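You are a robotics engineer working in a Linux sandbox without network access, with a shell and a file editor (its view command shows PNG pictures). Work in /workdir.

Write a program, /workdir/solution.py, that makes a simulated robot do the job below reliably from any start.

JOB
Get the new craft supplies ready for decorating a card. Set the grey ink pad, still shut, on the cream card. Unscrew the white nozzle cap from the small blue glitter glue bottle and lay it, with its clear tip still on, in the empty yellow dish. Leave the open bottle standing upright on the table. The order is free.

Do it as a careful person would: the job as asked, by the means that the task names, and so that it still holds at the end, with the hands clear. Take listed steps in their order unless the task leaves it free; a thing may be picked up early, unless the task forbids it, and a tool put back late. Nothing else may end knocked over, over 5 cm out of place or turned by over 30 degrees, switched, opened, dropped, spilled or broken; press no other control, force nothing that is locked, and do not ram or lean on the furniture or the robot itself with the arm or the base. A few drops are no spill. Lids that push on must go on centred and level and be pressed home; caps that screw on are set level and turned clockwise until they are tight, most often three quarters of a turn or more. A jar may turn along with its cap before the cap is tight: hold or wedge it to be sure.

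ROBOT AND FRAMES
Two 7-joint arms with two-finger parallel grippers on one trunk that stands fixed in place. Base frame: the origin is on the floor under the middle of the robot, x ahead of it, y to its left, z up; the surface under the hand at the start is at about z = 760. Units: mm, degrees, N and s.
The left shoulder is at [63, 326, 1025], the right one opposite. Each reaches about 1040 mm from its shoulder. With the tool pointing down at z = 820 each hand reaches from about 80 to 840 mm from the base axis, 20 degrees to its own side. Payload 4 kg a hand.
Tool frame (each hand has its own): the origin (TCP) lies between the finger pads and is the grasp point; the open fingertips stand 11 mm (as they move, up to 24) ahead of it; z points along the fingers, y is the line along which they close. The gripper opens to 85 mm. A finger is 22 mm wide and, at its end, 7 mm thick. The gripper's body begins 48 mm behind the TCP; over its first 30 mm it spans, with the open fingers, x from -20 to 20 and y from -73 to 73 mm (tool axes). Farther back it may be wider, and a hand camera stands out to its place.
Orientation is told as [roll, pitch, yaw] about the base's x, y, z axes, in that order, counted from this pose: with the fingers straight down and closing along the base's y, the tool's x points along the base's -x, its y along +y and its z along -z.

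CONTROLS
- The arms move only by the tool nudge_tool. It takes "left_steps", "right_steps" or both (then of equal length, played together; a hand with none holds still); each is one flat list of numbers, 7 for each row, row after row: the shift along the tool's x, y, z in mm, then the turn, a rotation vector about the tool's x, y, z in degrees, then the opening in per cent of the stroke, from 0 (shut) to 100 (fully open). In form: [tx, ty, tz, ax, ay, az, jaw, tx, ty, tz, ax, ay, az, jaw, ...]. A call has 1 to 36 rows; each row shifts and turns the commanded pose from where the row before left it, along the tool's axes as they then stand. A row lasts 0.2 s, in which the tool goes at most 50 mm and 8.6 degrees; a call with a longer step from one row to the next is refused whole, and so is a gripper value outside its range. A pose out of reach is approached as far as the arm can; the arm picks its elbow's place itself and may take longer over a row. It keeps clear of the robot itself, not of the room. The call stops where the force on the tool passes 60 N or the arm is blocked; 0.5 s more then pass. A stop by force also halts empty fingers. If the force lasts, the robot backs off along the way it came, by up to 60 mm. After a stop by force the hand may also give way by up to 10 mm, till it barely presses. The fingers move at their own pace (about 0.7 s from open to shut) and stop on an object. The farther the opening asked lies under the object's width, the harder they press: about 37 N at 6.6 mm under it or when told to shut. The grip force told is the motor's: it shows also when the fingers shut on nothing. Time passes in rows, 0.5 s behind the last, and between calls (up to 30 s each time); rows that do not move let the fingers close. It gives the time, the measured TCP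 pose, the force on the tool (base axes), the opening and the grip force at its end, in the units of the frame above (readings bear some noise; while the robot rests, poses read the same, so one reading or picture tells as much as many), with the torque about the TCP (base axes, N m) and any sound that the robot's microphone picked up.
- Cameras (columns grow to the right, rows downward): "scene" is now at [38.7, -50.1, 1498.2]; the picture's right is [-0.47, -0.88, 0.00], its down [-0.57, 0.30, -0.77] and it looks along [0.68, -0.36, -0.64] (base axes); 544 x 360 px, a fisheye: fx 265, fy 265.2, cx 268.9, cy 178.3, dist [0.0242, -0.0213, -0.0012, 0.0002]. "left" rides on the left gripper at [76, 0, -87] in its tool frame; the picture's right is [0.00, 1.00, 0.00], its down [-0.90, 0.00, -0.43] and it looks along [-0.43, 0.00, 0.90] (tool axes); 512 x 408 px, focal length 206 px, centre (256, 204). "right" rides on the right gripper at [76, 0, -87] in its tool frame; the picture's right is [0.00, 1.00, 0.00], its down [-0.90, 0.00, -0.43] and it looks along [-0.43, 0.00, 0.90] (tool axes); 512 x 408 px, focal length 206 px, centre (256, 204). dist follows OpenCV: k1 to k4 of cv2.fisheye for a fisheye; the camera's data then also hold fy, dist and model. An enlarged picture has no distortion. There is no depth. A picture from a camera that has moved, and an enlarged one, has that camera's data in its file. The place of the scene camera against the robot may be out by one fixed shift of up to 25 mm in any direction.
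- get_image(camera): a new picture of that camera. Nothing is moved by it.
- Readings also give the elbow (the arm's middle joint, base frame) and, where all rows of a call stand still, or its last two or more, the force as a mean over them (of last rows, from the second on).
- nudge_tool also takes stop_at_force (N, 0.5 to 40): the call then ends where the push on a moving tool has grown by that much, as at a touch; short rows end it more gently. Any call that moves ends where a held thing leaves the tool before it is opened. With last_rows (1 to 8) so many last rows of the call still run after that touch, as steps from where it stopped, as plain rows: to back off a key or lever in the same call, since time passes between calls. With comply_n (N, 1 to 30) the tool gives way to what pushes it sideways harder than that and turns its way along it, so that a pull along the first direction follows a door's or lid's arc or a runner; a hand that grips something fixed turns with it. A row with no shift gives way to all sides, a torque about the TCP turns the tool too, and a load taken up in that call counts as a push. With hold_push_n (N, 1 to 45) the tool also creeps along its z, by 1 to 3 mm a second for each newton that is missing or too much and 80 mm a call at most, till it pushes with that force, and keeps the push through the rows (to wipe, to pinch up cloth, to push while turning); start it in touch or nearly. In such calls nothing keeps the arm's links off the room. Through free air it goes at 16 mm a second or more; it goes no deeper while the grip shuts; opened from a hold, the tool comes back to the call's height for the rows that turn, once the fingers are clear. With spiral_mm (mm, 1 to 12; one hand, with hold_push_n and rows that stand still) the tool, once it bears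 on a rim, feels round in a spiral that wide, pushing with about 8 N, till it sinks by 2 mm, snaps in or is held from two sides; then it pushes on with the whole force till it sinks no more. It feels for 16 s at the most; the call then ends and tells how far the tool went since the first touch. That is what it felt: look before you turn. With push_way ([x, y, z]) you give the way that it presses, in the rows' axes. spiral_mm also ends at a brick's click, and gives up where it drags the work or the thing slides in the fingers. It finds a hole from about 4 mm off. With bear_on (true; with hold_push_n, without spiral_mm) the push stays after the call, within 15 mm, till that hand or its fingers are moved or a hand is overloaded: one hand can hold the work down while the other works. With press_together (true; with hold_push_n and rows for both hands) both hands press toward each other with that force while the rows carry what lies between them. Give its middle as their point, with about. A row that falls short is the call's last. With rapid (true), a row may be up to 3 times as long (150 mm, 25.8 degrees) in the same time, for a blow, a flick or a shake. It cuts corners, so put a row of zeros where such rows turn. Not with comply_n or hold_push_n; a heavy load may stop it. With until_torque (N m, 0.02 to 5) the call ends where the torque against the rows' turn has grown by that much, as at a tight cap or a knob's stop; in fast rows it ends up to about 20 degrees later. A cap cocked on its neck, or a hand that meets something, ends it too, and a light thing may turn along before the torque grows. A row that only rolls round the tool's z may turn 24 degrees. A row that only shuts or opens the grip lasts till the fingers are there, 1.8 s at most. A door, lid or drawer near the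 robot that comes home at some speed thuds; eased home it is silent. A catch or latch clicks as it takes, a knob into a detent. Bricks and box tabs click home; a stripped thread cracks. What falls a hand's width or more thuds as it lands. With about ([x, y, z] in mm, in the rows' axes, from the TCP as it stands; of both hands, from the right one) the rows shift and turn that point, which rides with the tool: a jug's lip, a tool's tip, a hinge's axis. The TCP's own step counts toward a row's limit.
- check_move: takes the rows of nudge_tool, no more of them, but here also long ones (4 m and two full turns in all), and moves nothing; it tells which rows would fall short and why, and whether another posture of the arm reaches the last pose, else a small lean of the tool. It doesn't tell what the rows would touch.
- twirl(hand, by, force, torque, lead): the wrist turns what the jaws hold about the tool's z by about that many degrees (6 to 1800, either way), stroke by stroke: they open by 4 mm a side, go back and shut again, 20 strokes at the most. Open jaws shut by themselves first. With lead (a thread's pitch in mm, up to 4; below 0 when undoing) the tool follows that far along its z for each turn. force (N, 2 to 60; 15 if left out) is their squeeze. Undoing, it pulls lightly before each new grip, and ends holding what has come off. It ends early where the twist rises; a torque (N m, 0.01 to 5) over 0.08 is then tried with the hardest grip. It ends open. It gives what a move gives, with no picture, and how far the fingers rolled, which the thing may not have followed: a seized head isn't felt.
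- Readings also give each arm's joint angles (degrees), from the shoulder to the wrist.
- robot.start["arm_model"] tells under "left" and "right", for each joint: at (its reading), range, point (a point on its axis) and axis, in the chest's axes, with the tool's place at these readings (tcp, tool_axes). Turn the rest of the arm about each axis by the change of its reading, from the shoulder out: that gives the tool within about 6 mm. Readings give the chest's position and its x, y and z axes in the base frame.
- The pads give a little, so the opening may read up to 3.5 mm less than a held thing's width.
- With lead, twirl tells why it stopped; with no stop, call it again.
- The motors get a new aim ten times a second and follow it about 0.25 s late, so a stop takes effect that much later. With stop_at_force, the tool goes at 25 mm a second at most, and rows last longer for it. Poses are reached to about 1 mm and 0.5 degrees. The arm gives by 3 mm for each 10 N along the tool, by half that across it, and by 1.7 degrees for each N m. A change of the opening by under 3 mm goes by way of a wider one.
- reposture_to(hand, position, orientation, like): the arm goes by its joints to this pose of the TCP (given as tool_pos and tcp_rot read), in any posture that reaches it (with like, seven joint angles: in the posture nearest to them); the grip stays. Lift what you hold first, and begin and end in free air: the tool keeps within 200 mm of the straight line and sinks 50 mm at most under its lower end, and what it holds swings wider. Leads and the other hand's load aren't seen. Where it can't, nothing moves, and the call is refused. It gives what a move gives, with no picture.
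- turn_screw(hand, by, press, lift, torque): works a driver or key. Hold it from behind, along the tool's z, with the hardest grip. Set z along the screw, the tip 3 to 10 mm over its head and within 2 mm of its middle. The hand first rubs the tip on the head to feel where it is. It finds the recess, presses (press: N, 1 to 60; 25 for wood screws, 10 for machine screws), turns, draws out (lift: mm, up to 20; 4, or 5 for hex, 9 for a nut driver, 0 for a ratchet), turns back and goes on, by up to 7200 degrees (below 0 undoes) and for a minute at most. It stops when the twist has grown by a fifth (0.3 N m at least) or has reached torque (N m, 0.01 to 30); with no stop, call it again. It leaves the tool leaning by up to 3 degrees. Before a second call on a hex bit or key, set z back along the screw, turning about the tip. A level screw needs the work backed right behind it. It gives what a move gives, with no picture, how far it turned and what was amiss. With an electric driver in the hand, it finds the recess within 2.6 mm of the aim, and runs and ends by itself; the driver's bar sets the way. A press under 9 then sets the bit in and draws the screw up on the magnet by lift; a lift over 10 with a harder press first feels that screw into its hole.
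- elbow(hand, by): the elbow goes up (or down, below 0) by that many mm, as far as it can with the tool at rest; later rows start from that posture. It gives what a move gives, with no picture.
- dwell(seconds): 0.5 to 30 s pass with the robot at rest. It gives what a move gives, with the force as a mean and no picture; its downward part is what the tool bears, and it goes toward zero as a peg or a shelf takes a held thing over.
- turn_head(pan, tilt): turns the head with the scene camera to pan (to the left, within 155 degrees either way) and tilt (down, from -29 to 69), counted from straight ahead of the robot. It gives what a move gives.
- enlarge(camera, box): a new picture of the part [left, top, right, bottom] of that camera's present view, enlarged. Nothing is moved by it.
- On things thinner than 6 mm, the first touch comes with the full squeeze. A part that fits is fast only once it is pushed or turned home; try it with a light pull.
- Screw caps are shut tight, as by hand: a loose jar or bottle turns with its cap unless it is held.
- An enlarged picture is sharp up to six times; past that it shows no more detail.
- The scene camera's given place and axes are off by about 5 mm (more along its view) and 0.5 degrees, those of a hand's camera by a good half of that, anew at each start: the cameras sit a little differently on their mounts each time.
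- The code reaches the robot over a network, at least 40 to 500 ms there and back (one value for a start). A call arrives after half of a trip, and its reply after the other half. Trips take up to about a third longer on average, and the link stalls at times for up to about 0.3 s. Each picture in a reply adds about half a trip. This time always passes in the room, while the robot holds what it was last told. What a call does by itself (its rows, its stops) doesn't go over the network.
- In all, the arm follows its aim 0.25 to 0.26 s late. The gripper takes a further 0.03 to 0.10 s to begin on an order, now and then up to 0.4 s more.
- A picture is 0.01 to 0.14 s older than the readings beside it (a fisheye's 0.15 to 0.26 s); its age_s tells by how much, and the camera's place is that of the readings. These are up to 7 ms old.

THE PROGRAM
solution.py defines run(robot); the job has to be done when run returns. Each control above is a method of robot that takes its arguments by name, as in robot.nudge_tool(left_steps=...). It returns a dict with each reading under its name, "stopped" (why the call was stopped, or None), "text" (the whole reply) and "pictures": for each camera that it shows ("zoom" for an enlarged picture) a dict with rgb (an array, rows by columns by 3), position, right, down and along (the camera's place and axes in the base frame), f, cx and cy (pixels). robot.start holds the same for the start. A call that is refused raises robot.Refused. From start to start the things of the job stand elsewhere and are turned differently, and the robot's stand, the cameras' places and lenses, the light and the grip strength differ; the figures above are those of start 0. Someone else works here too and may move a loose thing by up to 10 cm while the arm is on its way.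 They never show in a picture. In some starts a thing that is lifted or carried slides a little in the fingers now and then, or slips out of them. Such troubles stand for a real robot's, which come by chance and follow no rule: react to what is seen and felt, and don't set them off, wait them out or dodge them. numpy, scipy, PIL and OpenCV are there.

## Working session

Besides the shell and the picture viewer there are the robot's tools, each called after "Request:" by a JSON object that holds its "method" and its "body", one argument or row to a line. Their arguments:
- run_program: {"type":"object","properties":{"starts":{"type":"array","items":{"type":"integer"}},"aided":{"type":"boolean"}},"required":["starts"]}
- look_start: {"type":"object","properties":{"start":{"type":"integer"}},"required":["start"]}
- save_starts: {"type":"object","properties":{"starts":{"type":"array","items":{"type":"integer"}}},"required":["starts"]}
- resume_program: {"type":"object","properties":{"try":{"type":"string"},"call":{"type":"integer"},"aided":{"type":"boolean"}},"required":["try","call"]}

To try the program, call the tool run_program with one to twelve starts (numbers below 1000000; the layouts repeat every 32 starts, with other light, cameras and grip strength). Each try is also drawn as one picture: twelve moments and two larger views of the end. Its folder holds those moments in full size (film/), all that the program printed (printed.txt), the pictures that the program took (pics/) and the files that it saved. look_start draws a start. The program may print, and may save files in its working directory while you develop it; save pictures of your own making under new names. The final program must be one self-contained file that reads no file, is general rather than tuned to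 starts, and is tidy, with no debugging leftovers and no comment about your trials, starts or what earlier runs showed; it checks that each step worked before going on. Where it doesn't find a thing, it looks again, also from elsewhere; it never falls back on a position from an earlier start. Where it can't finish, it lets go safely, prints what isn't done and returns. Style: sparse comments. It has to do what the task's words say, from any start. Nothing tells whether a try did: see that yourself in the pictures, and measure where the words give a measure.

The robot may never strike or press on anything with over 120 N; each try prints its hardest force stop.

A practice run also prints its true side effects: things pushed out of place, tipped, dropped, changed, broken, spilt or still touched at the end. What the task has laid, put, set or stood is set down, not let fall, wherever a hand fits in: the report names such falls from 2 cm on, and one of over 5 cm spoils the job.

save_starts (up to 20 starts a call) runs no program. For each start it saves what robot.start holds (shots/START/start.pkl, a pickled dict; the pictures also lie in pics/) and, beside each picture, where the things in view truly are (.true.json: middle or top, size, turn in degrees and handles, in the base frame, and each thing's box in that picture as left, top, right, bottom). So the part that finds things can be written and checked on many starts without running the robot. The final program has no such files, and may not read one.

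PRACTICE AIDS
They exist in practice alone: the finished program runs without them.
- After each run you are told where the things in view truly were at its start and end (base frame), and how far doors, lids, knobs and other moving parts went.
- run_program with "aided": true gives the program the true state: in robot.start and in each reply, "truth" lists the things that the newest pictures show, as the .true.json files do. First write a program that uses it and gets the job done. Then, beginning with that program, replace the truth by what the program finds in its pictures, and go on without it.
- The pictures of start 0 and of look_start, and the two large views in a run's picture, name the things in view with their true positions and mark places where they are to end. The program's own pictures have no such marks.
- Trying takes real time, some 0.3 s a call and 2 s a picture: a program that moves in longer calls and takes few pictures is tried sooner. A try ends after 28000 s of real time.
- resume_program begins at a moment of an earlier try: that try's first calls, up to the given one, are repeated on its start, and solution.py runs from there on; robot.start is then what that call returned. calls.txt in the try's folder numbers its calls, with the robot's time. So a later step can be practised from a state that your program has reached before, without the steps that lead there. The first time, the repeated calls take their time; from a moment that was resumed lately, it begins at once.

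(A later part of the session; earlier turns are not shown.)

Request:
{"method": "run_program", "body": {
  "starts": [1,2,3,8,11,13],
  "aided": true
}}

```text
start 1: the program ran to its end; ended at 212 s after 72 calls; force stops 0; side effects: none; picture: runs/007_start1/film.png
truly, at the start (base frame, mm): ink pad middle [680.0, 83.0, 769.0], turned -108.0 degrees; card blank middle [521.0, -6.0, 760.0], turned -99.0 degrees; glitter glue bottle middle [739.0, 102.0, 787.0], turned -32.0 degrees; sorting dish top [342.0, 248.0, 764.0], turned 122.0 degrees; beaded stick pin middle [568.0, 277.0, 812.0], turned -90.0 degrees; beaded stick pin middle [568.0, 247.0, 812.0], turned -90.0 degrees; beaded stick pin middle [568.0, 307.0, 812.0], turned -90.0 degrees; stick pin stand middle [552.0, 262.0, 780.0], turned -90.0 degrees; rubber stamp middle [545.0, 375.0, 774.0], turned -84.0 degrees; sorting dish middle [342.0, 248.0, 770.0], turned 122.0 degrees; rubber stamp middle [549.0, 423.0, 774.0], turned -98.0 degrees; ink pad lid middle [430.0, -100.0, 777.0], turned -90.0 degrees; flower charm middle [637.0, 302.0, 766.0], turned -61.0 degrees; ink pad middle [430.0, -100.0, 769.0], turned -90.0 degrees; leaf charm middle [644.0, 332.0, 765.0], turned -151.0 degrees; charm dish middle [655.0, 312.0, 770.0], turned -90.0 degrees
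truly, at the end (base frame, mm): ink pad middle [520.0, -7.0, 770.0], turned -108.0 degrees; card blank middle [521.0, -6.0, 760.0], turned -99.0 degrees; glitter glue bottle middle [724.0, 105.0, 787.0], turned -23.0 degrees; sorting dish top [342.0, 248.0, 764.0], turned 122.0 degrees; tip cap middle [340.0, 247.0, 784.0], turned 42.0 degrees; nozzle cap middle [340.0, 247.0, 775.0], turned 42.0 degrees; sorting dish middle [342.0, 248.0, 770.0], turned 122.0 degrees; charm stand middle [558.0, -320.0, 826.0], turned -90.0 degrees; beaded stick pin middle [568.0, 307.0, 812.0], turned -90.0 degrees; resin bottle cap middle [565.0, -510.0, 833.0], turned -90.0 degrees; stick pin stand middle [552.0, 262.0, 780.0], turned -90.0 degrees; rubber stamp middle [545.0, 375.0, 774.0], turned -84.0 degrees; UV resin bottle middle [565.0, -510.0, 801.0], turned -90.0 degrees; tassel pack lid middle [572.0, -137.0, 769.0], turned to -0.0 degrees (shut 0.0, open 168.0); rubber stamp middle [549.0, 423.0, 774.0], turned -98.0 degrees; tassel pack middle [590.0, -136.0, 762.0], turned -93.0 degrees
truly, parts that move: tassel chain turns from 0 (shut) to 75 (open) degrees: 0 at the start, 0 to 0 on the way, 0 at the end; tassel chain turns from 0 (shut) to 75 (open) degrees: 0 at the start, 0 to 0 on the way, 0 at the end; tassel chain turns from 0 (shut) to 75 (open) degrees: 0 at the start, 0 to 0 on the way, 0 at the end; tassel chain turns from 0 (shut) to 75 (open) degrees: 0 at the start, 0 to 0 on the way, 0 at the end; tassel chain turns from 0 (shut) to 75 (open) degrees: 0 at the start, 0 to 0 on the way, 0 at the end; tassel pack lid turns from 0 (shut) to 168 (open) degrees: -0 at the start, -0 to -0 on the way, -0 at the end; tassel chain turns from 0 (shut) to 75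 (open) degrees: 0 at the start, 0 to 0 on the way, 0 at the end; tassel chain turns from 0 (shut) to 75 (open) degrees: 0 at the start, 0 to 0 on the way, 0 at the end
864.5] -> [726.6, 106.5, 864.3] [-1.0, -0.3, -41.6] F [0.4, -0.6, -0.9] w 18.8 q [20.3, 67.6, 12.7, 24.4, -12.7, 88.6, -153.5] None []
move left [701.5 149.6 864.5] -> [701.6, 149.4, 863.9] [-1.0, -0.3, -41.6] F [-0.3, 0.8, 0.0] w 18.8 q [19.2, 59.0, 12.6, 44.0, -12.1, 78.1, -148.5] None []
move right [719.6 102.2 785.6] -> [720.4, 102.6, 787.7] [0.4, 72.2, -149.5] F [0.9, -0.2, 2.4] w 23.6 q [28.1, 69.4, -11.0, 91.9, -6.1, -53.9, 12.9] None []
grip right 60 51.6 0.1 [-0.5, 0.2, -0.5]
move right [661.7  68.  807.2] -> [660.5, 65.5, 806.3] [0.4, 72.1, -149.5] F [0.5, 0.8, -0.5] w 51.6 q [27.5, 64.7, -11.4, 107.2, -5.9, -64.4, 11.9] None []
MOVED bottle open cap (array([726., 106., 851.]), 43.0, 1) [701. 149. 851.] 43.0 1 t None
move right [661.7   8.  957.2] -> [663.3, 10.4, 959.2] [0.4, 72.1, -149.5] F [-1.0, -0.1, 0.8] w 51.6 q [19.9, 41.8, -12.5, 115.7, -2.4, -49.1, 9.8] None []
move right [ 560. -330. 1000.] -> [557.2, -329.4, 996.5] [-0.2, 60.0, -179.9] F [0.1, 0.3, 0.8] w 51.6 q [-3.5, 13.0, -3.6, 141.5, -0.2, -34.5, 1.0] None []
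move left [581.8  95.  850. ] -> [581.0, 93.3, 850.9] [-1.0, -0.3, -41.6] F [-0.6, 0.0, 0.3] w 18.8 q [30.7, 45.8, 13.1, 75.1, -12.0, 60.4, -153.8] None []
move left [342.  95. 825.] -> [342.7, 93.8, 826.4] [-1.0, -0.4, -41.6] F [-0.7, -0.6, 0.0] w 18.8 q [52.5, 27.9, 18.5, 119.8, -17.1, 34.5, -160.2] None []
move left [342. 248. 825.] -> [343.2, 250.7, 825.3] [-1.1, -0.4, -41.6] F [0.5, 0.2, 0.4] w 18.8 q [29.0, 21.9, 18.8, 132.5, -17.3, 28.0, -134.3] None []
MOVED cap over cap (array([701., 149., 851.]), 43.0, 1) [342. 251. 812.] 42.0 1 t None
move left [342. 248. 825.] -> [342.3, 247.4, 824.8] [-1.0, -0.3, -41.6] F [0.3, -0.8, -1.5] w 18.8 q [29.8, 22.0, 18.9, 132.5, -17.3, 27.9, -135.2] None []
move left [342. 248. 780.] -> [340.8, 246.8, 788.3] [-1.0, -0.3, -41.6] F [0.2, -0.1, 1.9] w 18.8 q [25.8, 28.0, 13.8, 134.6, -22.8, 19.7, -130.3] stopped in row 9 (left hand): the force on the tool changed by as much as was asked; the commanded pose now lies on the row's line, as far along as the tool got []
grip left 45 38.8 0.2 [-1.1, 0.5, -0.4]
move left [342. 248. 900.] -> [341.9, 247.2, 900.6] [-1.0, -0.4, -41.6] F [-0.7, 0.3, 0.3] w 38.8 q [37.5, 10.9, 26.2, 126.5, -8.4, 44.1, -144.1] None []
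{'bottle': (array([724., 105., 787.]), -23.0, 0), 'pad': (array([520.,  -7., 770.]), -108.0, 0), 'card': (array([521.,  -6., 760.]), -99.0, 0), 'dish': (array([342., 248., 770.]), 122.0, 0), 'cap': (array([340., 247., 775.]), 42.0, 0)}

start 2: the program ran to its end; ended at 152 s after 68 calls; force stops 0; side effects: none; picture: runs/007_start2/film.png
truly, at the start (base frame, mm): ink pad middle [630.0, 33.0, 769.0], turned -108.0 degrees; card blank middle [430.0, -47.0, 760.0], turned 177.0 degrees; glitter glue bottle middle [689.0, 52.0, 787.0], turned -32.0 degrees; sorting dish top [322.0, -27.0, 764.0], turned 2.0 degrees; beaded stick pin middle [518.0, 257.0, 812.0], turned -90.0 degrees; beaded stick pin middle [517.0, 227.0, 812.0], turned -90.0 degrees; beaded stick pin middle [518.0, 197.0, 812.0], turned -90.0 degrees; stick pin stand middle [502.0, 212.0, 780.0], turned -90.0 degrees; rubber stamp middle [495.0, 325.0, 774.0], turned -84.0 degrees; pin clutch middle [543.0, 196.0, 763.0], turned -90.0 degrees; pin clutch middle [539.0, 180.0, 763.0], turned -87.0 degrees; flower charm middle [587.0, 252.0, 766.0], turned -61.0 degrees; tassel pack lid middle [522.0, -187.0, 769.0], turned to -0.0 degrees (shut 0.0, open 168.0); rubber stamp middle [499.0, 373.0, 774.0], turned -98.0 degrees; tassel chain middle [505.0, -204.0, 764.0], turned to 0.0 degrees (shut 0.0, open 75.0); tassel chain middle [508.0, -195.0, 764.0], turned to 0.0 degrees (shut 0.0, open 75.0)
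truly, at the end (base frame, mm): ink pad middle [433.0, -48.0, 770.0], turned -108.0 degrees; card blank middle [430.0, -47.0, 760.0], turned 177.0 degrees; glitter glue bottle middle [688.0, 54.0, 787.0], turned -31.0 degrees; sorting dish top [322.0, -27.0, 764.0], turned 2.0 degrees; tip cap middle [323.0, -28.0, 784.0], turned 60.0 degrees; nozzle cap middle [323.0, -28.0, 775.0], turned 60.0 degrees; sorting dish middle [322.0, -27.0, 770.0], turned 2.0 degrees; ink pad lid middle [433.0, -48.0, 778.0], turned -108.0 degrees; ink pad lid middle [380.0, -150.0, 777.0], turned -90.0 degrees; ink pad middle [380.0, -150.0, 769.0], turned -90.0 degrees; charm stand middle [508.0, -370.0, 826.0], turned -90.0 degrees; bag clasp middle [564.0, -272.0, 761.0], turned -115.0 degrees; clasp swivel middle [538.0, -259.0, 761.0], turned to 0.0 degrees (shut 0.0, open 360.0); bag clasp middle [499.0, -265.0, 761.0], turned -78.0 degrees; tassel chain middle [521.0, -223.0, 764.0], turned to 0.0 degrees (shut 0.0, open 75.0); tassel chain middle [527.0, -195.0, 764.0], turned to 0.0 degrees (shut 0.0, open 75.0)
truly, parts that move: tassel pack lid turns from 0 (shut) to 168 (open) degrees: -0 at the start, -0 to -0 on the way, -0 at the end; tassel chain turns from 0 (shut) to 75 (open) degrees: 0 at the start, 0 to 0 on the way, 0 at the end; tassel chain turns from 0 (shut) to 75 (open) degrees: 0 at the start, 0 to 0 on the way, 0 at the end; tassel chain turns from 0 (shut) to 75 (open) degrees: 0 at the start, 0 to 0 on the way, 0 at the end; tassel chain turns from 0 (shut) to 75 (open) degrees: 0 at the start, 0 to 0 on the way, 0 at the end; tassel chain turns from 0 (shut) to 75 (open) degrees: 0 at the start, 0 to 0 on the way, 0 at the end; tassel chain turns from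 0 (shut) to 75 (open) degrees: 0 at the start, 0 to 0 on the way, 0 at the end; tassel chain turns from 0 (shut) to 75 (open) degrees: 0 at the start, 0 to 0 on the way, 0 at the end
96.6 860.2] -> [662.4, 96.1, 860.5] [0.0, -0.9, -49.2] F [0.3, -0.2, -0.2] w 18.1 q [24.1, 54.6, 8.0, 53.8, -7.4, 71.2, -147.9] None []
move right [679.3  48.8 781.2] -> [679.3, 49.0, 788.4] [-1.2, 72.2, -151.1] F [0.3, -0.5, 0.9] w 24.3 q [21.3, 68.1, -15.6, 104.8, -2.0, -64.2, 15.1] stopped in row 4 (right hand): the force on the tool changed by as much as was asked; the commanded pose now lies on the row's line, as far along as the tool got []
grip right 60 50.7 0.0 [0.1, -0.5, 0.3]
move right [621.9  15.2 809.8] -> [622.5, 14.7, 810.3] [-1.2, 72.1, -151.1] F [-0.4, -0.2, -0.7] w 50.7 q [20.6, 64.4, -15.9, 118.6, -2.1, -74.2, 14.6] None []
MOVED bottle open cap (array([687.,  53., 845.]), 61.0, 1) [663.  95. 846.] 61.0 1 t None
move right [621.9 -44.8 959.8] -> [620.2, -45.0, 959.3] [-1.2, 72.1, -151.1] F [-0.9, -0.1, 0.7] w 50.7 q [11.1, 39.2, -17.5, 127.5, 1.8, -56.8, 10.7] None []
move right [ 560. -330. 1000.] -> [560.9, -328.7, 1001.7] [0.0, 60.3, 179.9] F [-0.5, -0.9, 1.1] w 50.7 q [-7.0, 12.8, -8.3, 140.5, -3.6, -33.5, 4.0] None []
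move left [542.7  43.  850. ] -> [541.3, 43.5, 849.9] [0.1, -0.9, -49.2] F [0.4, 1.0, 0.1] w 18.1 q [35.5, 43.7, 8.9, 79.2, -7.7, 56.8, -155.6] None []
move left [322. -27. 825.] -> [322.7, -26.1, 825.3] [0.1, -0.9, -49.2] F [-0.2, 0.4, -0.6] w 18.1 q [72.1, 35.6, 27.4, 106.6, -23.3, 42.4, -162.7] None []
move left [322. -27. 825.] -> [322.2, -27.7, 825.2] [0.0, -0.9, -49.3] F [0.3, 1.0, -0.3] w 18.1 q [72.2, 35.7, 27.3, 106.4, -23.3, 42.6, -162.9] None []
MOVED cap over cap (array([663.,  95., 846.]), 61.0, 1) [322. -28. 811.] 60.0 0 t None
move left [322. -27. 825.] -> [322.3, -27.6, 825.2] [0.0, -0.9, -49.3] F [0.1, -0.4, -0.1] w 18.1 q [72.2, 35.7, 27.3, 106.4, -23.3, 42.6, -162.9] None []
move left [322. -27. 780.] -> [322.4, -27.3, 789.3] [0.0, -0.8, -49.2] F [-0.5, 0.0, 1.4] w 18.1 q [70.4, 39.5, 24.9, 107.9, -26.1, 37.4, -160.4] stopped in row 10 (left hand): the force on the tool changed by as much as was asked; the commanded pose now lies on the row's line, as far along as the tool got []
grip left 45 38.6 0.1 [0.7, 0.4, -0.1]
move left [322. -27. 900.] -> [320.9, -25.0, 902.3] [-0.2, -1.2, -49.7] F [0.3, -0.7, 0.6] w 38.6 q [75.7, 27.9, 31.9, 102.4, -18.2, 53.5, -166.4] None []
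{'bottle': (array([688.,  54., 787.]), -31.0, 0), 'pad': (array([433., -48., 770.]), -108.0, 0), 'card': (array([430., -47., 760.]), 177.0, 0), 'dish': (array([322., -27., 770.]), 2.0, 0), 'cap': (array([323., -28., 775.]), 60.0, 0)}

start 3: the program ran to its end; ended at 166 s after 68 calls; force stops 0; side effects: none; picture: runs/007_start3/film.png
truly, at the start (base frame, mm): ink pad middle [630.0, 33.0, 769.0], turned -108.0 degrees; card blank middle [441.0, -9.0, 760.0], turned 11.0 degrees; glitter glue bottle middle [689.0, 52.0, 787.0], turned -32.0 degrees; sorting dish top [357.0, 301.0, 764.0], turned 21.0 degrees; beaded stick pin middle [518.0, 257.0, 812.0], turned -90.0 degrees; beaded stick pin middle [518.0, 227.0, 812.0], turned -90.0 degrees; beaded stick pin middle [518.0, 197.0, 812.0], turned -90.0 degrees; ink pad lid middle [380.0, -150.0, 777.0], turned -90.0 degrees; ink pad middle [380.0, -150.0, 769.0], turned -90.0 degrees; rubber stamp middle [495.0, 325.0, 774.0], turned -84.0 degrees; tassel chain middle [505.0, -176.0, 764.0], turned to 0.0 degrees (shut 0.0, open 75.0); tassel pack lid middle [522.0, -187.0, 769.0], turned to -0.0 degrees (shut 0.0, open 168.0); tassel chain middle [526.0, -157.0, 764.0], turned to 0.0 degrees (shut 0.0, open 75.0); tassel chain middle [527.0, -166.0, 764.0], turned to 0.0 degrees (shut 0.0, open 75.0); tassel chain middle [508.0, -195.0, 764.0], turned to 0.0 degrees (shut 0.0, open 75.0); tassel chain middle [526.0, -186.0, 764.0], turned to 0.0 degrees (shut 0.0, open 75.0)
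truly, at the end (base frame, mm): ink pad middle [443.0, -9.0, 770.0], turned -108.0 degrees; card blank middle [441.0, -9.0, 760.0], turned 11.0 degrees; glitter glue bottle middle [688.0, 54.0, 787.0], turned -31.0 degrees; sorting dish top [357.0, 301.0, 764.0], turned 21.0 degrees; sorting dish middle [357.0, 301.0, 770.0], turned 21.0 degrees; beaded stick pin middle [518.0, 227.0, 812.0], turned -90.0 degrees; rubber stamp middle [495.0, 325.0, 774.0], turned -84.0 degrees; beaded stick pin middle [518.0, 197.0, 812.0], turned -90.0 degrees; rubber stamp middle [499.0, 373.0, 774.0], turned -98.0 degrees; charm stand middle [508.0, -370.0, 826.0], turned -90.0 degrees; stick pin stand middle [502.0, 212.0, 780.0], turned -90.0 degrees; rubber stamp middle [495.0, 421.0, 774.0], turned -87.0 degrees; bag clasp middle [564.0, -272.0, 761.0], turned -115.0 degrees; clasp swivel middle [538.0, -259.0, 761.0], turned to 0.0 degrees (shut 0.0, open 360.0); tassel pack lid middle [522.0, -187.0, 769.0], turned to -0.0 degrees (shut 0.0, open 168.0); tassel chain middle [526.0, -186.0, 764.0], turned to 0.0 degrees (shut 0.0, open 75.0)
truly, parts that move: tassel chain turns from 0 (shut) to 75 (open) degrees: 0 at the start, 0 to 0 on the way, 0 at the end; tassel pack lid turns from 0 (shut) to 168 (open) degrees: -0 at the start, -0 to -0 on the way, -0 at the end; tassel chain turns from 0 (shut) to 75 (open) degrees: 0 at the start, 0 to 0 on the way, 0 at the end; tassel chain turns from 0 (shut) to 75 (open) degrees: 0 at the start, 0 to 0 on the way, 0 at the end; tassel chain turns from 0 (shut) to 75 (open) degrees: 0 at the start, 0 to 0 on the way, 0 at the end; tassel chain turns from 0 (shut) to 75 (open) degrees: 0 at the start, 0 to 0 on the way, 0 at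 the end; tassel chain turns from 0 (shut) to 75 (open) degrees: 0 at the start, 0 to 0 on the way, 0 at the end; tassel chain turns from 0 (shut) to 75 (open) degrees: 0 at the start, 0 to 0 on the way, 0 at the end
0', 'strokes: 4']
the jaws are shut, and hold nothing ['time: 142.4', 'left_tool_pos: [686.2, 51.4, 867.7]', 'left_tcp_rot: [-0.4, 0.0, -50.3]', 'left_ft_force: [-1.0, -0.5, 0.2]', 'left_mean force: [-0.1, 0.1, 0.01]', 'left_width: 0.2', 'left_grasp_force: 31.1', 'right_tool_pos: [679.7, 49.5, 789.8]', 'right_tcp_rot: [-1.2, 73.3, -151.3]', 'right_ft_force: [0.5, -0.8, 1.3]', 'right_mean force: [-0.08, 0.16, 1.12]', 'right_width: 23.9', 'right_grasp_force: 39.0', 'fingers rolled: 0.0', 'strokes: 0', 'stopped: the jaws are shut, and hold nothing']
move left [686.2  51.4 885.7] -> [685.7, 51.3, 887.2] [-0.3, 0.0, -50.3] F [0.1, -0.4, -0.7] w 4.1 q [24.8, 62.1, 4.3, 32.4, -4.1, 85.8, -152.2] None []
move left [661.2  94.7 885.7] -> [661.3, 94.4, 884.9] [-0.4, 0.0, -50.3] F [0.4, 0.4, 0.2] w 4.1 q [22.6, 54.3, 4.2, 49.7, -3.9, 76.3, -149.0] None []
move right [679.7  49.5 781.8] -> [680.2, 49.6, 790.0] [-1.2, 73.2, -151.3] F [0.0, 0.3, 0.3] w 23.9 q [21.7, 68.6, -15.2, 104.7, -1.7, -65.7, 14.6] stopped in row 3 (right hand): the force on the tool changed by as much as was asked; the commanded pose now lies on the row's line, as far along as the tool got []
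grip right 60 50.9 0.2 [0.7, 0.0, -0.3]
move right [622.   16.1 810.1] -> [621.9, 14.2, 811.4] [-1.3, 73.3, -151.4] F [0.0, -1.1, -0.7] w 50.9 q [20.9, 65.1, -15.4, 118.8, -1.7, -76.2, 14.1] None []
move right [622.  -43.9 960.1] -> [621.2, -40.6, 960.2] [-1.4, 73.1, -151.4] F [-0.2, 1.8, 0.5] w 50.9 q [12.2, 39.9, -17.0, 127.4, 1.5, -58.5, 10.5] None []
move right [ 560. -330. 1000.] -> [561.0, -331.5, 998.6] [0.0, 59.9, -180.0] F [1.1, -0.5, -0.6] w 50.9 q [-7.5, 13.2, -8.0, 140.5, -1.9, -33.5, 3.1] None []
move left [541.6  45.  850. ] -> [543.0, 45.9, 850.0] [-0.2, 0.0, -50.2] F [0.5, -0.2, 0.4] w 4.1 q [32.9, 44.3, 4.9, 77.7, -4.3, 58.3, -156.9] None []
move left [357.  45. 825.] -> [355.1, 44.2, 825.4] [-0.3, 0.0, -50.2] F [-0.6, 0.1, -0.3] w 4.1 q [53.4, 31.6, 13.7, 111.4, -12.1, 38.4, -161.9] None []
move left [357. 301. 825.] -> [358.6, 301.4, 824.2] [-0.9, 0.2, -50.3] F [-0.4, 0.3, -0.7] w 4.1 q [15.9, 22.6, 14.3, 130.8, -12.4, 28.6, -121.3] None []
move left [357. 301. 825.] -> [357.4, 300.8, 825.4] [-0.1, 0.3, -50.3] F [0.1, 0.1, 0.4] w 4.1 q [17.2, 22.2, 14.9, 131.4, -11.7, 27.9, -122.5] None []
move left [357.4 300.8 915.4] -> [356.3, 301.2, 917.0] [-0.4, -0.2, -50.4] F [-0.4, 0.8, -0.3] w 64.4 q [21.7, 9.2, 19.3, 124.0, -4.7, 47.6, -129.1] None []
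LOST cap (array([688.,  54., 820.]), 48.0, 0)

start 8: the program ran to its end; ended at 151 s after 71 calls; force stops 0; side effects: none; picture: runs/007_start8/film.png
truly, at the start (base frame, mm): card blank middle [482.0, -9.0, 760.0], turned -126.0 degrees; glitter glue bottle middle [789.0, 52.0, 787.0], turned -32.0 degrees; sorting dish top [464.0, 97.0, 764.0], turned 47.0 degrees; beaded stick pin middle [618.0, 257.0, 812.0], turned -90.0 degrees; beaded stick pin middle [617.0, 227.0, 812.0], turned -90.0 degrees; beaded stick pin middle [618.0, 197.0, 812.0], turned -90.0 degrees; rubber stamp middle [595.0, 325.0, 774.0], turned -84.0 degrees; stick pin stand middle [602.0, 212.0, 780.0], turned -90.0 degrees; rubber stamp middle [599.0, 373.0, 774.0], turned -98.0 degrees; sorting dish middle [464.0, 97.0, 771.0], turned 47.0 degrees; rubber stamp middle [595.0, 421.0, 774.0], turned -87.0 degrees; ink pad lid middle [480.0, -150.0, 777.0], turned -90.0 degrees; ink pad middle [480.0, -150.0, 769.0], turned -90.0 degrees; flower charm middle [687.0, 252.0, 766.0], turned -61.0 degrees; leaf charm middle [694.0, 282.0, 765.0], turned -151.0 degrees; charm dish middle [705.0, 262.0, 770.0], turned -90.0 degrees
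truly, at the end (base frame, mm): ink pad middle [482.0, -9.0, 770.0], turned -108.0 degrees; card blank middle [482.0, -9.0, 760.0], turned -126.0 degrees; glitter glue bottle middle [717.0, 80.0, 787.0], turned -32.0 degrees; sorting dish top [464.0, 97.0, 764.0], turned 47.0 degrees; tip cap middle [466.0, 99.0, 784.0], turned 69.0 degrees; nozzle cap middle [466.0, 99.0, 776.0], turned 69.0 degrees; sorting dish middle [464.0, 97.0, 771.0], turned 47.0 degrees; ink pad lid middle [482.0, -9.0, 778.0], turned -108.0 degrees; beaded stick pin middle [618.0, 197.0, 812.0], turned -90.0 degrees; beaded stick pin middle [617.0, 227.0, 812.0], turned -90.0 degrees; charm stand middle [608.0, -370.0, 826.0], turned -90.0 degrees; stick pin stand middle [602.0, 212.0, 780.0], turned -90.0 degrees; pin clutch middle [640.0, 159.0, 763.0], turned -81.0 degrees; beaded stick pin middle [618.0, 257.0, 812.0], turned -90.0 degrees; pin clutch middle [643.0, 196.0, 763.0], turned -90.0 degrees; bag clasp middle [599.0, -265.0, 761.0], turned -78.0 degrees
truly, parts that move: tassel chain turns from 0 (shut) to 75 (open) degrees: 0 at the start, 0 to 0 on the way, 0 at the end; tassel chain turns from 0 (shut) to 75 (open) degrees: 0 at the start, 0 to 0 on the way, 0 at the end; tassel pack lid turns from 0 (shut) to 168 (open) degrees: -0 at the start, -0 to -0 on the way, -0 at the end; tassel chain turns from 0 (shut) to 75 (open) degrees: 0 at the start, 0 to 0 on the way, 0 at the end; tassel chain turns from 0 (shut) to 75 (open) degrees: 0 at the start, 0 to 0 on the way, 0 at the end; tassel chain turns from 0 (shut) to 75 (open) degrees: 0 at the start, 0 to 0 on the way, 0 at the end; tassel chain turns from 0 (shut) to 75 (open) degrees: 0 at the start, 0 to 0 on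 the way, 0 at the end; tassel chain turns from 0 (shut) to 75 (open) degrees: 0 at the start, 0 to 0 on the way, 0 at the end
left [690.9 122.4 861.6] -> [691.7, 123.0, 863.2] [0.3, 0.2, -38.9] F [0.3, -1.1, 0.1] w 18.2 q [22.2, 58.6, 12.0, 44.9, -10.1, 77.3, -154.7] None []
move right [707.   74.6 780.5] -> [707.7, 74.8, 786.1] [-0.7, 71.9, -150.9] F [0.3, 0.1, 1.2] w 23.9 q [26.8, 68.3, -9.6, 97.3, -3.9, -57.6, 10.2] stopped in row 4 (right hand): the force on the tool changed by as much as was asked; the commanded pose now lies on the row's line, as far along as the tool got []
grip right 60 50.8 0.1 [0.2, 0.9, 0.7]
move right [649.9  41.5 807.7] -> [648.7, 41.4, 808.0] [-0.8, 71.9, -150.9] F [0.4, 0.2, -0.6] w 50.8 q [26.4, 63.7, -10.1, 111.8, -4.1, -67.5, 9.6] None []
MOVED bottle open cap (array([715.,  79., 848.]), 72.0, 0) [692. 122. 849.] 72.0 0 t None
move right [649.9 -18.5 957.7] -> [649.7, -18.5, 957.2] [-0.8, 71.8, -151.0] F [-0.1, 0.5, 0.0] w 50.8 q [18.1, 40.2, -11.0, 120.6, 1.3, -51.9, 6.7] None []
move right [ 560. -330. 1000.] -> [559.2, -328.1, 1000.0] [-0.3, 60.0, 179.8] F [-0.3, 0.1, -0.5] w 50.8 q [-1.7, 12.4, -1.8, 140.9, -0.2, -33.3, 0.4] None []
move left [571.7  69.  850. ] -> [570.9, 69.1, 850.1] [0.4, 0.2, -38.8] F [-0.5, 0.8, -0.1] w 18.0 q [33.9, 46.1, 12.8, 74.5, -10.1, 60.6, -161.1] None []
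move left [448.  69. 825.] -> [448.9, 68.5, 823.3] [0.4, 0.2, -38.9] F [0.2, -1.3, 0.0] w 18.0 q [46.2, 37.6, 18.6, 100.1, -15.4, 44.9, -161.4] None []
move left [464.  97. 825.] -> [463.3, 97.7, 825.4] [0.3, 0.3, -38.9] F [0.0, 0.5, -0.2] w 18.0 q [42.3, 37.1, 18.6, 100.5, -15.3, 45.0, -157.4] None []
MOVED cap over cap (array([692., 122., 849.]), 72.0, 0) [464.  97. 815.] 70.0 0 t None
move left [464.  97. 825.] -> [464.0, 96.7, 825.2] [0.3, 0.3, -38.9] F [1.3, -0.1, -0.2] w 18.0 q [42.4, 37.3, 18.7, 100.3, -15.3, 45.2, -157.5] None []
move left [464.  97. 780.] -> [463.6, 97.5, 789.1] [0.3, 0.3, -38.9] F [-0.6, -0.3, 0.7] w 18.0 q [41.5, 41.0, 17.5, 101.9, -17.3, 40.0, -155.8] stopped in row 10 (left hand): the force on the tool changed by as much as was asked; the commanded pose now lies on the row's line, as far along as the tool got []
grip left 45 38.0 0.0 [-0.2, 0.6, 0.1]
move left [464.  97. 900.] -> [463.0, 95.8, 901.0] [0.3, 0.2, -38.9] F [-1.1, 0.7, -1.2] w 38.0 q [45.0, 30.6, 22.1, 95.7, -12.9, 56.4, -159.6] None []
{'bottle': (array([717.,  80., 787.]), -32.0, 0), 'pad': (array([482.,  -9., 770.]), -108.0, 0), 'card': (array([482.,  -9., 760.]), -126.0, 0), 'dish': (array([464.,  97., 771.]), 47.0, 1), 'cap': (array([466.,  99., 776.]), 69.0, 1)}

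start 11: the program ran to its end; ended at 171 s after 68 calls; force stops 0; side effects: none; picture: runs/007_start11/film.png
truly, at the start (base frame, mm): ink pad middle [630.0, 83.0, 769.0], turned -108.0 degrees; card blank middle [374.0, 98.0, 760.0], turned -125.0 degrees; glitter glue bottle middle [689.0, 102.0, 787.0], turned -32.0 degrees; sorting dish top [269.0, 101.0, 764.0], turned 23.0 degrees; beaded stick pin middle [518.0, 277.0, 812.0], turned -90.0 degrees; beaded stick pin middle [518.0, 247.0, 812.0], turned -90.0 degrees; beaded stick pin middle [518.0, 307.0, 812.0], turned -90.0 degrees; stick pin stand middle [502.0, 262.0, 780.0], turned -90.0 degrees; rubber stamp middle [495.0, 375.0, 774.0], turned -84.0 degrees; flower charm middle [587.0, 302.0, 766.0], turned -61.0 degrees; leaf charm middle [594.0, 332.0, 765.0], turned -151.0 degrees; charm dish middle [605.0, 312.0, 770.0], turned -90.0 degrees; stick pin blank middle [581.0, 232.0, 763.0], turned -87.0 degrees; stick pin blank middle [585.0, 246.0, 763.0], turned -90.0 degrees; stick pin blank middle [581.0, 215.0, 763.0], turned -81.0 degrees; heart charm middle [615.0, 294.0, 765.0], turned 29.0 degrees
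truly, at the end (base frame, mm): ink pad middle [374.0, 99.0, 770.0], turned -108.0 degrees; card blank middle [374.0, 98.0, 760.0], turned -125.0 degrees; glitter glue bottle middle [688.0, 105.0, 787.0], turned -32.0 degrees; sorting dish top [269.0, 101.0, 764.0], turned 23.0 degrees; tip cap middle [269.0, 101.0, 784.0], turned 81.0 degrees; nozzle cap middle [269.0, 101.0, 776.0], turned 81.0 degrees; sorting dish middle [269.0, 101.0, 771.0], turned 23.0 degrees; ink pad lid middle [374.0, 99.0, 778.0], turned -108.0 degrees; charm stand middle [508.0, -320.0, 826.0], turned -90.0 degrees; resin bottle cap middle [515.0, -510.0, 833.0], turned -90.0 degrees; ink pad lid middle [380.0, -100.0, 777.0], turned -90.0 degrees; UV resin bottle middle [515.0, -510.0, 801.0], turned -90.0 degrees; beaded stick pin middle [518.0, 247.0, 812.0], turned -90.0 degrees; tassel pack lid middle [522.0, -137.0, 769.0], turned to -0.0 degrees (shut 0.0, open 168.0); tassel pack middle [540.0, -136.0, 762.0], turned -93.0 degrees; stick pin stand middle [502.0, 262.0, 780.0], turned -90.0 degrees
truly, parts that move: tassel chain turns from 0 (shut) to 75 (open) degrees: 0 at the start, 0 to 0 on the way, 0 at the end; tassel chain turns from 0 (shut) to 75 (open) degrees: 0 at the start, 0 to 0 on the way, 0 at the end; tassel chain turns from 0 (shut) to 75 (open) degrees: 0 at the start, 0 to 0 on the way, 0 at the end; tassel chain turns from 0 (shut) to 75 (open) degrees: 0 at the start, 0 to 0 on the way, 0 at the end; tassel chain turns from 0 (shut) to 75 (open) degrees: 0 at the start, 0 to 0 on the way, 0 at the end; tassel pack lid turns from 0 (shut) to 168 (open) degrees: -0 at the start, -0 to -0 on the way, -0 at the end; tassel chain turns from 0 (shut) to 75 (open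) degrees: 0 at the start, 0 to 0 on the way, 0 at the end; tassel chain turns from 0 (shut) to 75 (open) degrees: 0 at the start, 0 to 0 on the way, 0 at the end
861.9] -> [663.2, 148.0, 862.2] [-0.7, -0.3, -33.7] F [-1.1, 0.6, 0.5] w 19.2 q [22.5, 52.8, 14.6, 58.0, -13.1, 70.5, -155.4] None []
move right [679.5  99.5 786. ] -> [679.9, 100.0, 791.3] [0.2, 72.3, -150.2] F [0.1, -0.2, 0.1] w 24.0 q [30.8, 67.7, -10.5, 99.2, -9.1, -60.2, 12.4] stopped in row 4 (right hand): the force on the tool changed by as much as was asked; the commanded pose now lies on the row's line, as far along as the tool got []
grip right 60 50.6 0.2 [0.1, -0.2, 0.7]
move right [621.9  67.  812.5] -> [621.6, 66.9, 812.8] [0.2, 72.4, -150.2] F [0.6, 0.8, 0.0] w 50.6 q [31.1, 63.4, -11.2, 113.2, -9.8, -70.0, 11.1] None []
MOVED bottle open cap (array([688., 104., 848.]), 85.0, 0) [663. 147. 848.] 85.0 0 t None
move right [621.9   7.  962.5] -> [621.5, 6.4, 963.2] [0.2, 72.3, -150.2] F [-0.2, -0.2, 0.5] w 50.6 q [23.2, 39.1, -11.8, 122.9, -6.0, -54.3, 9.8] None []
move right [ 560. -330. 1000.] -> [558.9, -331.2, 998.7] [0.0, 59.8, 179.8] F [0.5, 0.2, 0.3] w 50.6 q [-2.3, 12.5, -2.1, 140.9, -0.3, -33.2, 0.7] None []
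move left [543.1  93.  850. ] -> [543.9, 94.5, 849.5] [-0.5, -0.3, -33.7] F [-0.3, 0.7, -0.3] w 18.4 q [34.4, 42.0, 15.4, 83.9, -13.1, 55.7, -161.7] None []
move left [269.  93. 825.] -> [267.3, 91.7, 824.5] [-0.6, -0.4, -33.7] F [-0.8, 0.1, -0.4] w 18.4 q [77.5, 26.3, 38.5, 129.9, -32.0, 32.6, -160.7] None []
move left [269. 101. 825.] -> [269.0, 101.6, 825.5] [-0.7, -0.3, -33.7] F [-0.7, -0.6, 0.0] w 18.4 q [76.1, 25.6, 38.5, 130.9, -31.7, 32.2, -159.2] None []
MOVED cap over cap (array([663., 147., 848.]), 85.0, 0) [268. 101. 811.] 81.0 0 t None
move left [269. 101. 825.] -> [268.9, 101.2, 825.0] [-0.6, -0.3, -33.7] F [-0.3, -0.6, 1.0] w 18.4 q [76.2, 25.7, 38.5, 130.8, -31.7, 32.2, -159.3] None []
move left [269. 101. 780.] -> [268.8, 101.7, 789.8] [-0.6, -0.2, -33.7] F [-0.5, 0.7, 1.2] w 18.4 q [70.2, 30.7, 31.3, 132.5, -39.7, 25.6, -152.2] stopped in row 10 (left hand): the force on the tool changed by as much as was asked; the commanded pose now lies on the row's line, as far along as the tool got []
grip left 45 38.6 0.1 [-1.0, 0.9, -0.3]
move left [269. 101. 900.] -> [269.6, 100.3, 898.8] [-0.7, -0.4, -33.7] F [-0.5, 0.3, -0.7] w 38.6 q [94.3, 18.1, 59.5, 125.3, -22.4, 47.1, -166.8] None []
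{'bottle': (array([688., 105., 787.]), -32.0, 0), 'pad': (array([374.,  99., 770.]), -108.0, 0), 'card': (array([374.,  98., 760.]), -125.0, 0), 'dish': (array([269., 101., 771.]), 23.0, 1), 'cap': (array([269., 101., 776.]), 81.0, 1)}

start 13: the program ran to its end; ended at 172 s after 71 calls; force stops 0; side effects: none; picture: runs/007_start13/film.png
truly, at the start (base frame, mm): ink pad middle [730.0, 83.0, 769.0], turned -108.0 degrees; card blank middle [569.0, 36.0, 760.0], turned -27.0 degrees; glitter glue bottle middle [789.0, 102.0, 787.0], turned -32.0 degrees; sorting dish top [426.0, 58.0, 764.0], turned 18.0 degrees; beaded stick pin middle [618.0, 307.0, 812.0], turned -90.0 degrees; beaded stick pin middle [618.0, 277.0, 812.0], turned -90.0 degrees; beaded stick pin middle [618.0, 247.0, 812.0], turned -90.0 degrees; rubber stamp middle [595.0, 375.0, 774.0], turned -84.0 degrees; rubber stamp middle [599.0, 423.0, 774.0], turned -98.0 degrees; rubber stamp middle [595.0, 471.0, 774.0], turned -87.0 degrees; stick pin stand middle [602.0, 262.0, 780.0], turned -90.0 degrees; ink pad lid middle [480.0, -100.0, 777.0], turned -90.0 degrees; leaf charm middle [694.0, 332.0, 765.0], turned -151.0 degrees; flower charm middle [687.0, 302.0, 766.0], turned -61.0 degrees; bag clasp middle [599.0, -215.0, 761.0], turned -78.0 degrees; tassel pack lid middle [622.0, -137.0, 769.0], turned to -0.0 degrees (shut 0.0, open 168.0)
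truly, at the end (base frame, mm): ink pad middle [558.0, 28.0, 770.0], turned -105.0 degrees; card blank middle [569.0, 36.0, 760.0], turned -27.0 degrees; glitter glue bottle middle [731.0, 120.0, 787.0], turned -31.0 degrees; sorting dish top [426.0, 58.0, 764.0], turned 18.0 degrees; tip cap middle [425.0, 59.0, 784.0], turned 97.0 degrees; nozzle cap middle [425.0, 59.0, 775.0], turned 97.0 degrees; sorting dish middle [426.0, 58.0, 770.0], turned 18.0 degrees; ink pad lid middle [558.0, 28.0, 778.0], turned -105.0 degrees; ink pad lid middle [480.0, -100.0, 777.0], turned -90.0 degrees; ink pad middle [480.0, -100.0, 769.0], turned -90.0 degrees; charm stand middle [608.0, -320.0, 826.0], turned -90.0 degrees; resin bottle cap middle [615.0, -510.0, 833.0], turned -90.0 degrees; bezel pendant middle [592.0, -426.0, 762.0], turned -105.0 degrees; bezel pendant middle [602.0, -461.0, 762.0], turned -65.0 degrees; UV resin bottle middle [615.0, -510.0, 801.0], turned -90.0 degrees; tassel chain middle [629.0, -98.0, 764.0], turned to 0.0 degrees (shut 0.0, open 75.0)
truly, parts that move: tassel pack lid turns from 0 (shut) to 168 (open) degrees: -0 at the start, -0 to -0 on the way, -0 at the end; tassel chain turns from 0 (shut) to 75 (open) degrees: 0 at the start, 0 to 0 on the way, 0 at the end; tassel chain turns from 0 (shut) to 75 (open) degrees: 0 at the start, 0 to 0 on the way, 0 at the end; tassel chain turns from 0 (shut) to 75 (open) degrees: 0 at the start, 0 to 0 on the way, 0 at the end; tassel chain turns from 0 (shut) to 75 (open) degrees: 0 at the start, 0 to 0 on the way, 0 at the end; tassel chain turns from 0 (shut) to 75 (open) degrees: 0 at the start, 0 to 0 on the way, 0 at the end; tassel chain turns from 0 (shut) to 75 (open) degrees: 0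 at the start, 0 to 0 on the way, 0 at the end; tassel chain turns from 0 (shut) to 75 (open) degrees: 0 at the start, 0 to 0 on the way, 0 at the end
 18.2 q [16.2, 59.2, 6.4, 43.7, -6.1, 77.8, -109.7] None []
move right [724.6 116.5 781.4] -> [725.4, 116.7, 786.8] [0.0, 72.0, -149.9] F [0.3, -0.4, 0.8] w 24.1 q [30.8, 69.7, -8.3, 89.2, -7.3, -51.5, 10.9] stopped in row 4 (right hand): the force on the tool changed by as much as was asked; the commanded pose now lies on the row's line, as far along as the tool got []
grip right 60 50.7 0.1 [0.3, 0.6, -0.5]
move right [667.   82.6 808.2] -> [668.1, 82.6, 810.0] [-0.1, 72.0, -149.9] F [1.2, -0.7, -1.2] w 50.7 q [30.6, 64.1, -8.9, 104.3, -7.4, -61.0, 9.9] None []
MOVED bottle open pad (array([569.,  36., 770.]), -108.0, 0) [558.  28. 770.] -105.0 0 t None
MOVED bottle open cap (array([732., 121., 848.]), 97.0, 1) [705. 164. 849.] 97.0 1 t None
move right [667.   22.6 958.2] -> [667.3, 21.4, 957.7] [0.2, 72.2, -149.7] F [-0.5, -0.5, -1.3] w 50.7 q [23.1, 42.2, -9.6, 114.2, -2.7, -48.3, 7.9] None []
move right [ 560. -330. 1000.] -> [558.1, -328.8, 997.4] [0.1, 59.8, 179.9] F [0.0, -0.1, -0.2] w 50.7 q [0.0, 12.7, -0.2, 141.2, -0.5, -33.8, 0.4] None []
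move left [585.1 110.  850. ] -> [586.1, 111.0, 849.9] [-0.5, -0.1, -81.9] F [0.3, 0.2, -0.2] w 18.2 q [25.9, 45.6, 6.9, 75.0, -6.0, 60.1, -116.2] None []
move left [426.  58. 825.] -> [425.3, 58.0, 826.4] [-0.4, -0.1, -81.9] F [0.1, -0.2, 1.4] w 18.2 q [40.3, 35.4, 6.0, 102.2, -5.7, 42.9, -129.3] None []
move left [426.  58. 825.] -> [426.1, 56.9, 823.4] [-0.6, -0.1, -81.9] F [0.0, 0.5, 0.2] w 18.2 q [40.2, 35.9, 5.9, 101.9, -5.8, 42.8, -129.2] None []
MOVED cap over cap (array([705., 164., 849.]), 97.0, 1) [426.  57. 813.] 97.0 1 t None
move left [426.  58. 825.] -> [426.0, 58.4, 824.9] [-0.6, -0.2, -81.9] F [1.4, -0.7, -0.5] w 18.2 q [40.0, 35.6, 5.9, 102.1, -5.8, 42.9, -129.1] None []
move left [426.  58. 780.] -> [424.4, 58.5, 788.1] [-0.6, -0.1, -81.9] F [-1.0, -1.0, 0.4] w 18.2 q [40.0, 39.5, 5.7, 103.8, -6.7, 37.4, -128.4] stopped in row 9 (left hand): the force on the tool changed by as much as was asked; the commanded pose now lies on the row's line, as far along as the tool got []
grip left 45 38.1 0.0 [0.4, -0.8, 0.1]
move left [426.  58. 900.] -> [428.8, 57.8, 900.1] [-0.7, -0.1, -81.8] F [-0.1, -0.2, 0.2] w 38.1 q [41.3, 29.1, 8.0, 96.6, -5.3, 55.1, -129.4] None []
{'bottle': (array([731., 120., 787.]), -31.0, 0), 'pad': (array([558.,  28., 770.]), -105.0, 0), 'card': (array([569.,  36., 760.]), -27.0, 0), 'dish': (array([426.,  58., 770.]), 18.0, 0), 'cap': (array([425.,  59., 775.]), 97.0, 0)}
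```

```bash
cd /workdir; for s in 1 2 3 8 11 13; do echo == $s; grep -E "MOVED|LOST|fingers rolled" runs/007_start$s/printed.txt | grep -vE "MOVED (cap|bottle open cap|pad (up|over|placed) pad)" | sed -E "s/'(left|right)_(ft_force|mean force|grasp_force)[^']*', //g" | cut -c1-420; done; grep -B4 -m1 "fingers rolled" runs/007_start3/printed.txt | cut -c1-130; grep -A5 -m1 "move right \[6[0-9][0-9]" runs/007_start13/printed.txt | cut -c1-200
python3 - <<'E'
import pickle,cv2,numpy as np
ims=[]
for s,tags in ((3,['bottle at','cap hover','cap off']),(1,['bottle at','cap hover','cap off'])):
    L=pickle.load(open(f'runs/007_start{s}/log.pkl','rb'))
    for r in L:
        if r['tag'] in tags:
            im=(r.get('zoom') or r['pic'])['rgb'][:,:,::-1]; ims.append(cv2.resize(im,(380,380*im.shape[0]//im.shape[1])));ims[-1]=cv2.copyMakeBorder(ims[-1],0,400-ims[-1].shape[0],0,0,0)
            print(s,r['tag'],[(t['name'],t['centre'],t['yaw'],t['tilt']) for t in r['truth'] if 'glue' in t['name'] or 'nozz' in t['name']])
cv2.imwrite('tmp/a.png',np.vstack([np.hstack(ims[:4]),np.hstack(ims[4:8])]))
E
```

```text
== 1
MOVED bottle held bottle (array([739., 102., 787.]), -32.0, 0) [728. 105. 788.] -32.0 0 t None
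MOVED bottle held cap (array([739., 102., 819.]), -32.0, 0) [728. 105. 819.] -32.0 0 t None
None ['time: 150.3', 'left_tool_pos: [729.3, 104.1, 837.1]', 'left_tcp_rot: [-0.6, 0.0, -22.0]', 'left_width: 73.0', 'right_tool_pos: [719.8, 101.2, 792.4]', 'right_tcp_rot: [0.2, 71.8, -149.8]', 'right_width: 24.0', 'fingers rolled: -115.0', 'strokes: 7']
it has come off its thread and is still held ['time: 185.9', 'left_tool_pos: [726.5, 106.3, 846.5]', 'left_tcp_rot: [-1.0, -0.3, -41.6]', 'left_width: 18.8', 'right_tool_pos: [719.7, 102.1, 793.7]', 'right_tcp_rot: [0.5, 72.0, -149.4]', 'right_width: 24.0', 'fingers rolled: -315.0', 'strokes: 3', 'stopped: it has come off its thread and is still held']
== 2
it has come off its thread and is still held ['time: 125.6', 'left_tool_pos: [687.6, 53.3, 842.2]', 'left_tcp_rot: [0.0, -0.9, -49.3]', 'left_width: 18.1', 'right_tool_pos: [679.4, 48.8, 789.4]', 'right_tcp_rot: [-1.2, 72.1, -151.1]', 'right_width: 24.3', 'fingers rolled: -460.0', 'strokes: 6', 'stopped: it has come off its thread and is still held']
== 3
the force on the tool changed by as much as was asked; the commanded pose is now the measured one ['time: 139.7', 'left_tool_pos: [686.7, 52.3, 868.2]', 'left_tcp_rot: [-0.8, 0.1, -50.2]', 'left_width: 85.2', 'right_tool_pos: [679.3, 49.7, 789.8]', 'right_tcp_rot: [-1.3, 73.4, -151.3]', 'right_width: 23.9', 'stopped: the force on the tool changed by as much as was asked; the commanded pose is now the measured one', '
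the jaws are shut, and hold nothing ['time: 142.4', 'left_tool_pos: [686.2, 51.4, 867.7]', 'left_tcp_rot: [-0.4, 0.0, -50.3]', 'left_width: 0.2', 'right_tool_pos: [679.7, 49.5, 789.8]', 'right_tcp_rot: [-1.2, 73.3, -151.3]', 'right_width: 23.9', 'fingers rolled: 0.0', 'strokes: 0', 'stopped: the jaws are shut, and hold nothing']
LOST cap (array([688.,  54., 820.]), 48.0, 0)
== 8
MOVED bottle held bottle (array([789.,  52., 787.]), -32.0, 0) [718.  79. 788.] -32.0 1 t None
MOVED bottle held cap (array([789.,  52., 819.]), -32.0, 0) [718.  79. 819.] -32.0 1 t None
it has come off its thread and is still held ['time: 124.7', 'left_tool_pos: [715.9, 79.1, 843.6]', 'left_tcp_rot: [0.3, 0.3, -38.9]', 'left_width: 18.2', 'right_tool_pos: [707.1, 74.6, 788.8]', 'right_tcp_rot: [-0.8, 71.9, -150.9]', 'right_width: 23.9', 'fingers rolled: -471.0', 'strokes: 5', 'stopped: it has come off its thread and is still held']
== 11
it has come off its thread and is still held ['time: 139.2', 'left_tool_pos: [687.9, 104.2, 843.9]', 'left_tcp_rot: [-0.6, -0.3, -33.7]', 'left_width: 19.2', 'right_tool_pos: [679.5, 99.5, 794.1]', 'right_tcp_rot: [0.2, 72.3, -150.2]', 'right_width: 24.0', 'fingers rolled: -470.0', 'strokes: 6', 'stopped: it has come off its thread and is still held']
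== 13
MOVED bottle held bottle (array([789., 102., 787.]), -32.0, 0) [732. 120. 788.] -32.0 0 t None
MOVED bottle held cap (array([789., 102., 819.]), -32.0, 0) [732. 120. 819.] -32.0 0 t None
it has come off its thread and is still held ['time: 149.7', 'left_tool_pos: [731.4, 120.1, 842.0]', 'left_tcp_rot: [-0.5, -0.2, -81.9]', 'left_width: 18.2', 'right_tool_pos: [724.7, 116.5, 789.5]', 'right_tcp_rot: [-0.1, 72.0, -149.9]', 'right_width: 24.1', 'fingers rolled: -487.0', 'strokes: 7', 'stopped: it has come off its thread and is still held']
MOVED bottle open pad (array([569.,  36., 770.]), -108.0, 0) [558.  28. 770.] -105.0 0 t None
move left [688.  55. 880.] -> [689.0, 55.5, 880.4] [-0.1, 0.1, -109.0] F [-0.6, -0.2, 0.2] w 42.2 q [19.0, 63.8, -18.9, 32.0, 17.1
move left [688.  55. 880.] -> [686.3, 54.7, 879.9] [-0.3, 0.1, 160.8] F [-0.8, -0.8, -0.8] w 42.2 q [16.3, 64.8, -31.6, 33.3, 28.6
move left [687.  55. 880.] -> [687.5, 55.2, 881.1] [0.2, -0.1, -149.1] F [0.1, 0.4, -0.4] w 42.2 q [17.3, 64.0, -25.8, 33.1, 22.9,
move left [687.  55. 832.] -> [686.8, 54.8, 831.9] [0.1, -0.1, -148.8] F [-0.4, -0.6, 0.6] w 42.2 q [16.7, 65.9, -24.9, 38.1, 22.9
the force on the tool changed by as much as was asked; the commanded pose is now the measured one ['time: 139.7', 'left_tool_pos: 
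move right [667.   82.6 808.2] -> [668.1, 82.6, 810.0] [-0.1, 72.0, -149.9] F [1.2, -0.7, -1.2] w 50.7 q [30.6, 64.1, -8.9, 104.3, -7.4, -61.0, 9.9] None []
MOVED bottle open pad (array([569.,  36., 770.]), -108.0, 0) [558.  28. 770.] -105.0 0 t None
MOVED bottle open cap (array([732., 121., 848.]), 97.0, 1) [705. 164. 849.] 97.0 1 t None
move right [667.   22.6 958.2] -> [667.3, 21.4, 957.7] [0.2, 72.2, -149.7] F [-0.5, -0.5, -1.3] w 50.7 q [23.1, 42.2, -9.6, 114.2, -2.7, -48.3, 7.9] None []
move right [ 560. -330. 1000.] -> [558.1, -328.8, 997.4] [0.1, 59.8, 179.9] F [0.0, -0.1, -0.2] w 50.7 q [0.0, 12.7, -0.2, 141.2, -0.5, -33.8, 0.4] None []
move left [585.1 110.  850. ] -> [586.1, 111.0, 849.9] [-0.5, -0.1, -81.9] F [0.3, 0.2, -0.2] w 18.2 q [25.9, 45.6, 6.9, 75.0, -6.0, 60.1, -116.2] None []
3 bottle at [('glitter glue bottle', [689.0, 52.0, 787.0], -32.0, 0), ('nozzle cap', [689.0, 52.0, 819.0], -32.0, 0)]
3 cap hover [('glitter glue bottle', [687.0, 55.0, 788.0], -31.0, 1), ('nozzle cap', [688.0, 54.0, 819.0], -31.0, 1)]
3 cap hover [('glitter glue bottle', [687.0, 55.0, 788.0], -31.0, 1), ('nozzle cap', [688.0, 54.0, 819.0], -31.0, 1)]
3 cap off [('glitter glue bottle', [687.0, 54.0, 788.0], -31.0, 1), ('nozzle cap', [687.0, 53.0, 820.0], 48.0, 1)]
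1 bottle at [('glitter glue bottle', [739.0, 102.0, 787.0], -32.0, 0), ('nozzle cap', [739.0, 102.0, 819.0], -32.0, 0)]
1 cap hover [('glitter glue bottle', [727.0, 105.0, 788.0], -32.0, 0), ('nozzle cap', [727.0, 105.0, 819.0], -32.0, 0)]
1 cap hover [('glitter glue bottle', [727.0, 105.0, 788.0], -32.0, 0), ('nozzle cap', [727.0, 105.0, 819.0], -32.0, 0)]
1 cap off [('glitter glue bottle', [726.0, 106.0, 793.0], -28.0, 1), ('nozzle cap', [726.0, 107.0, 851.0], 43.0, 1)]
```

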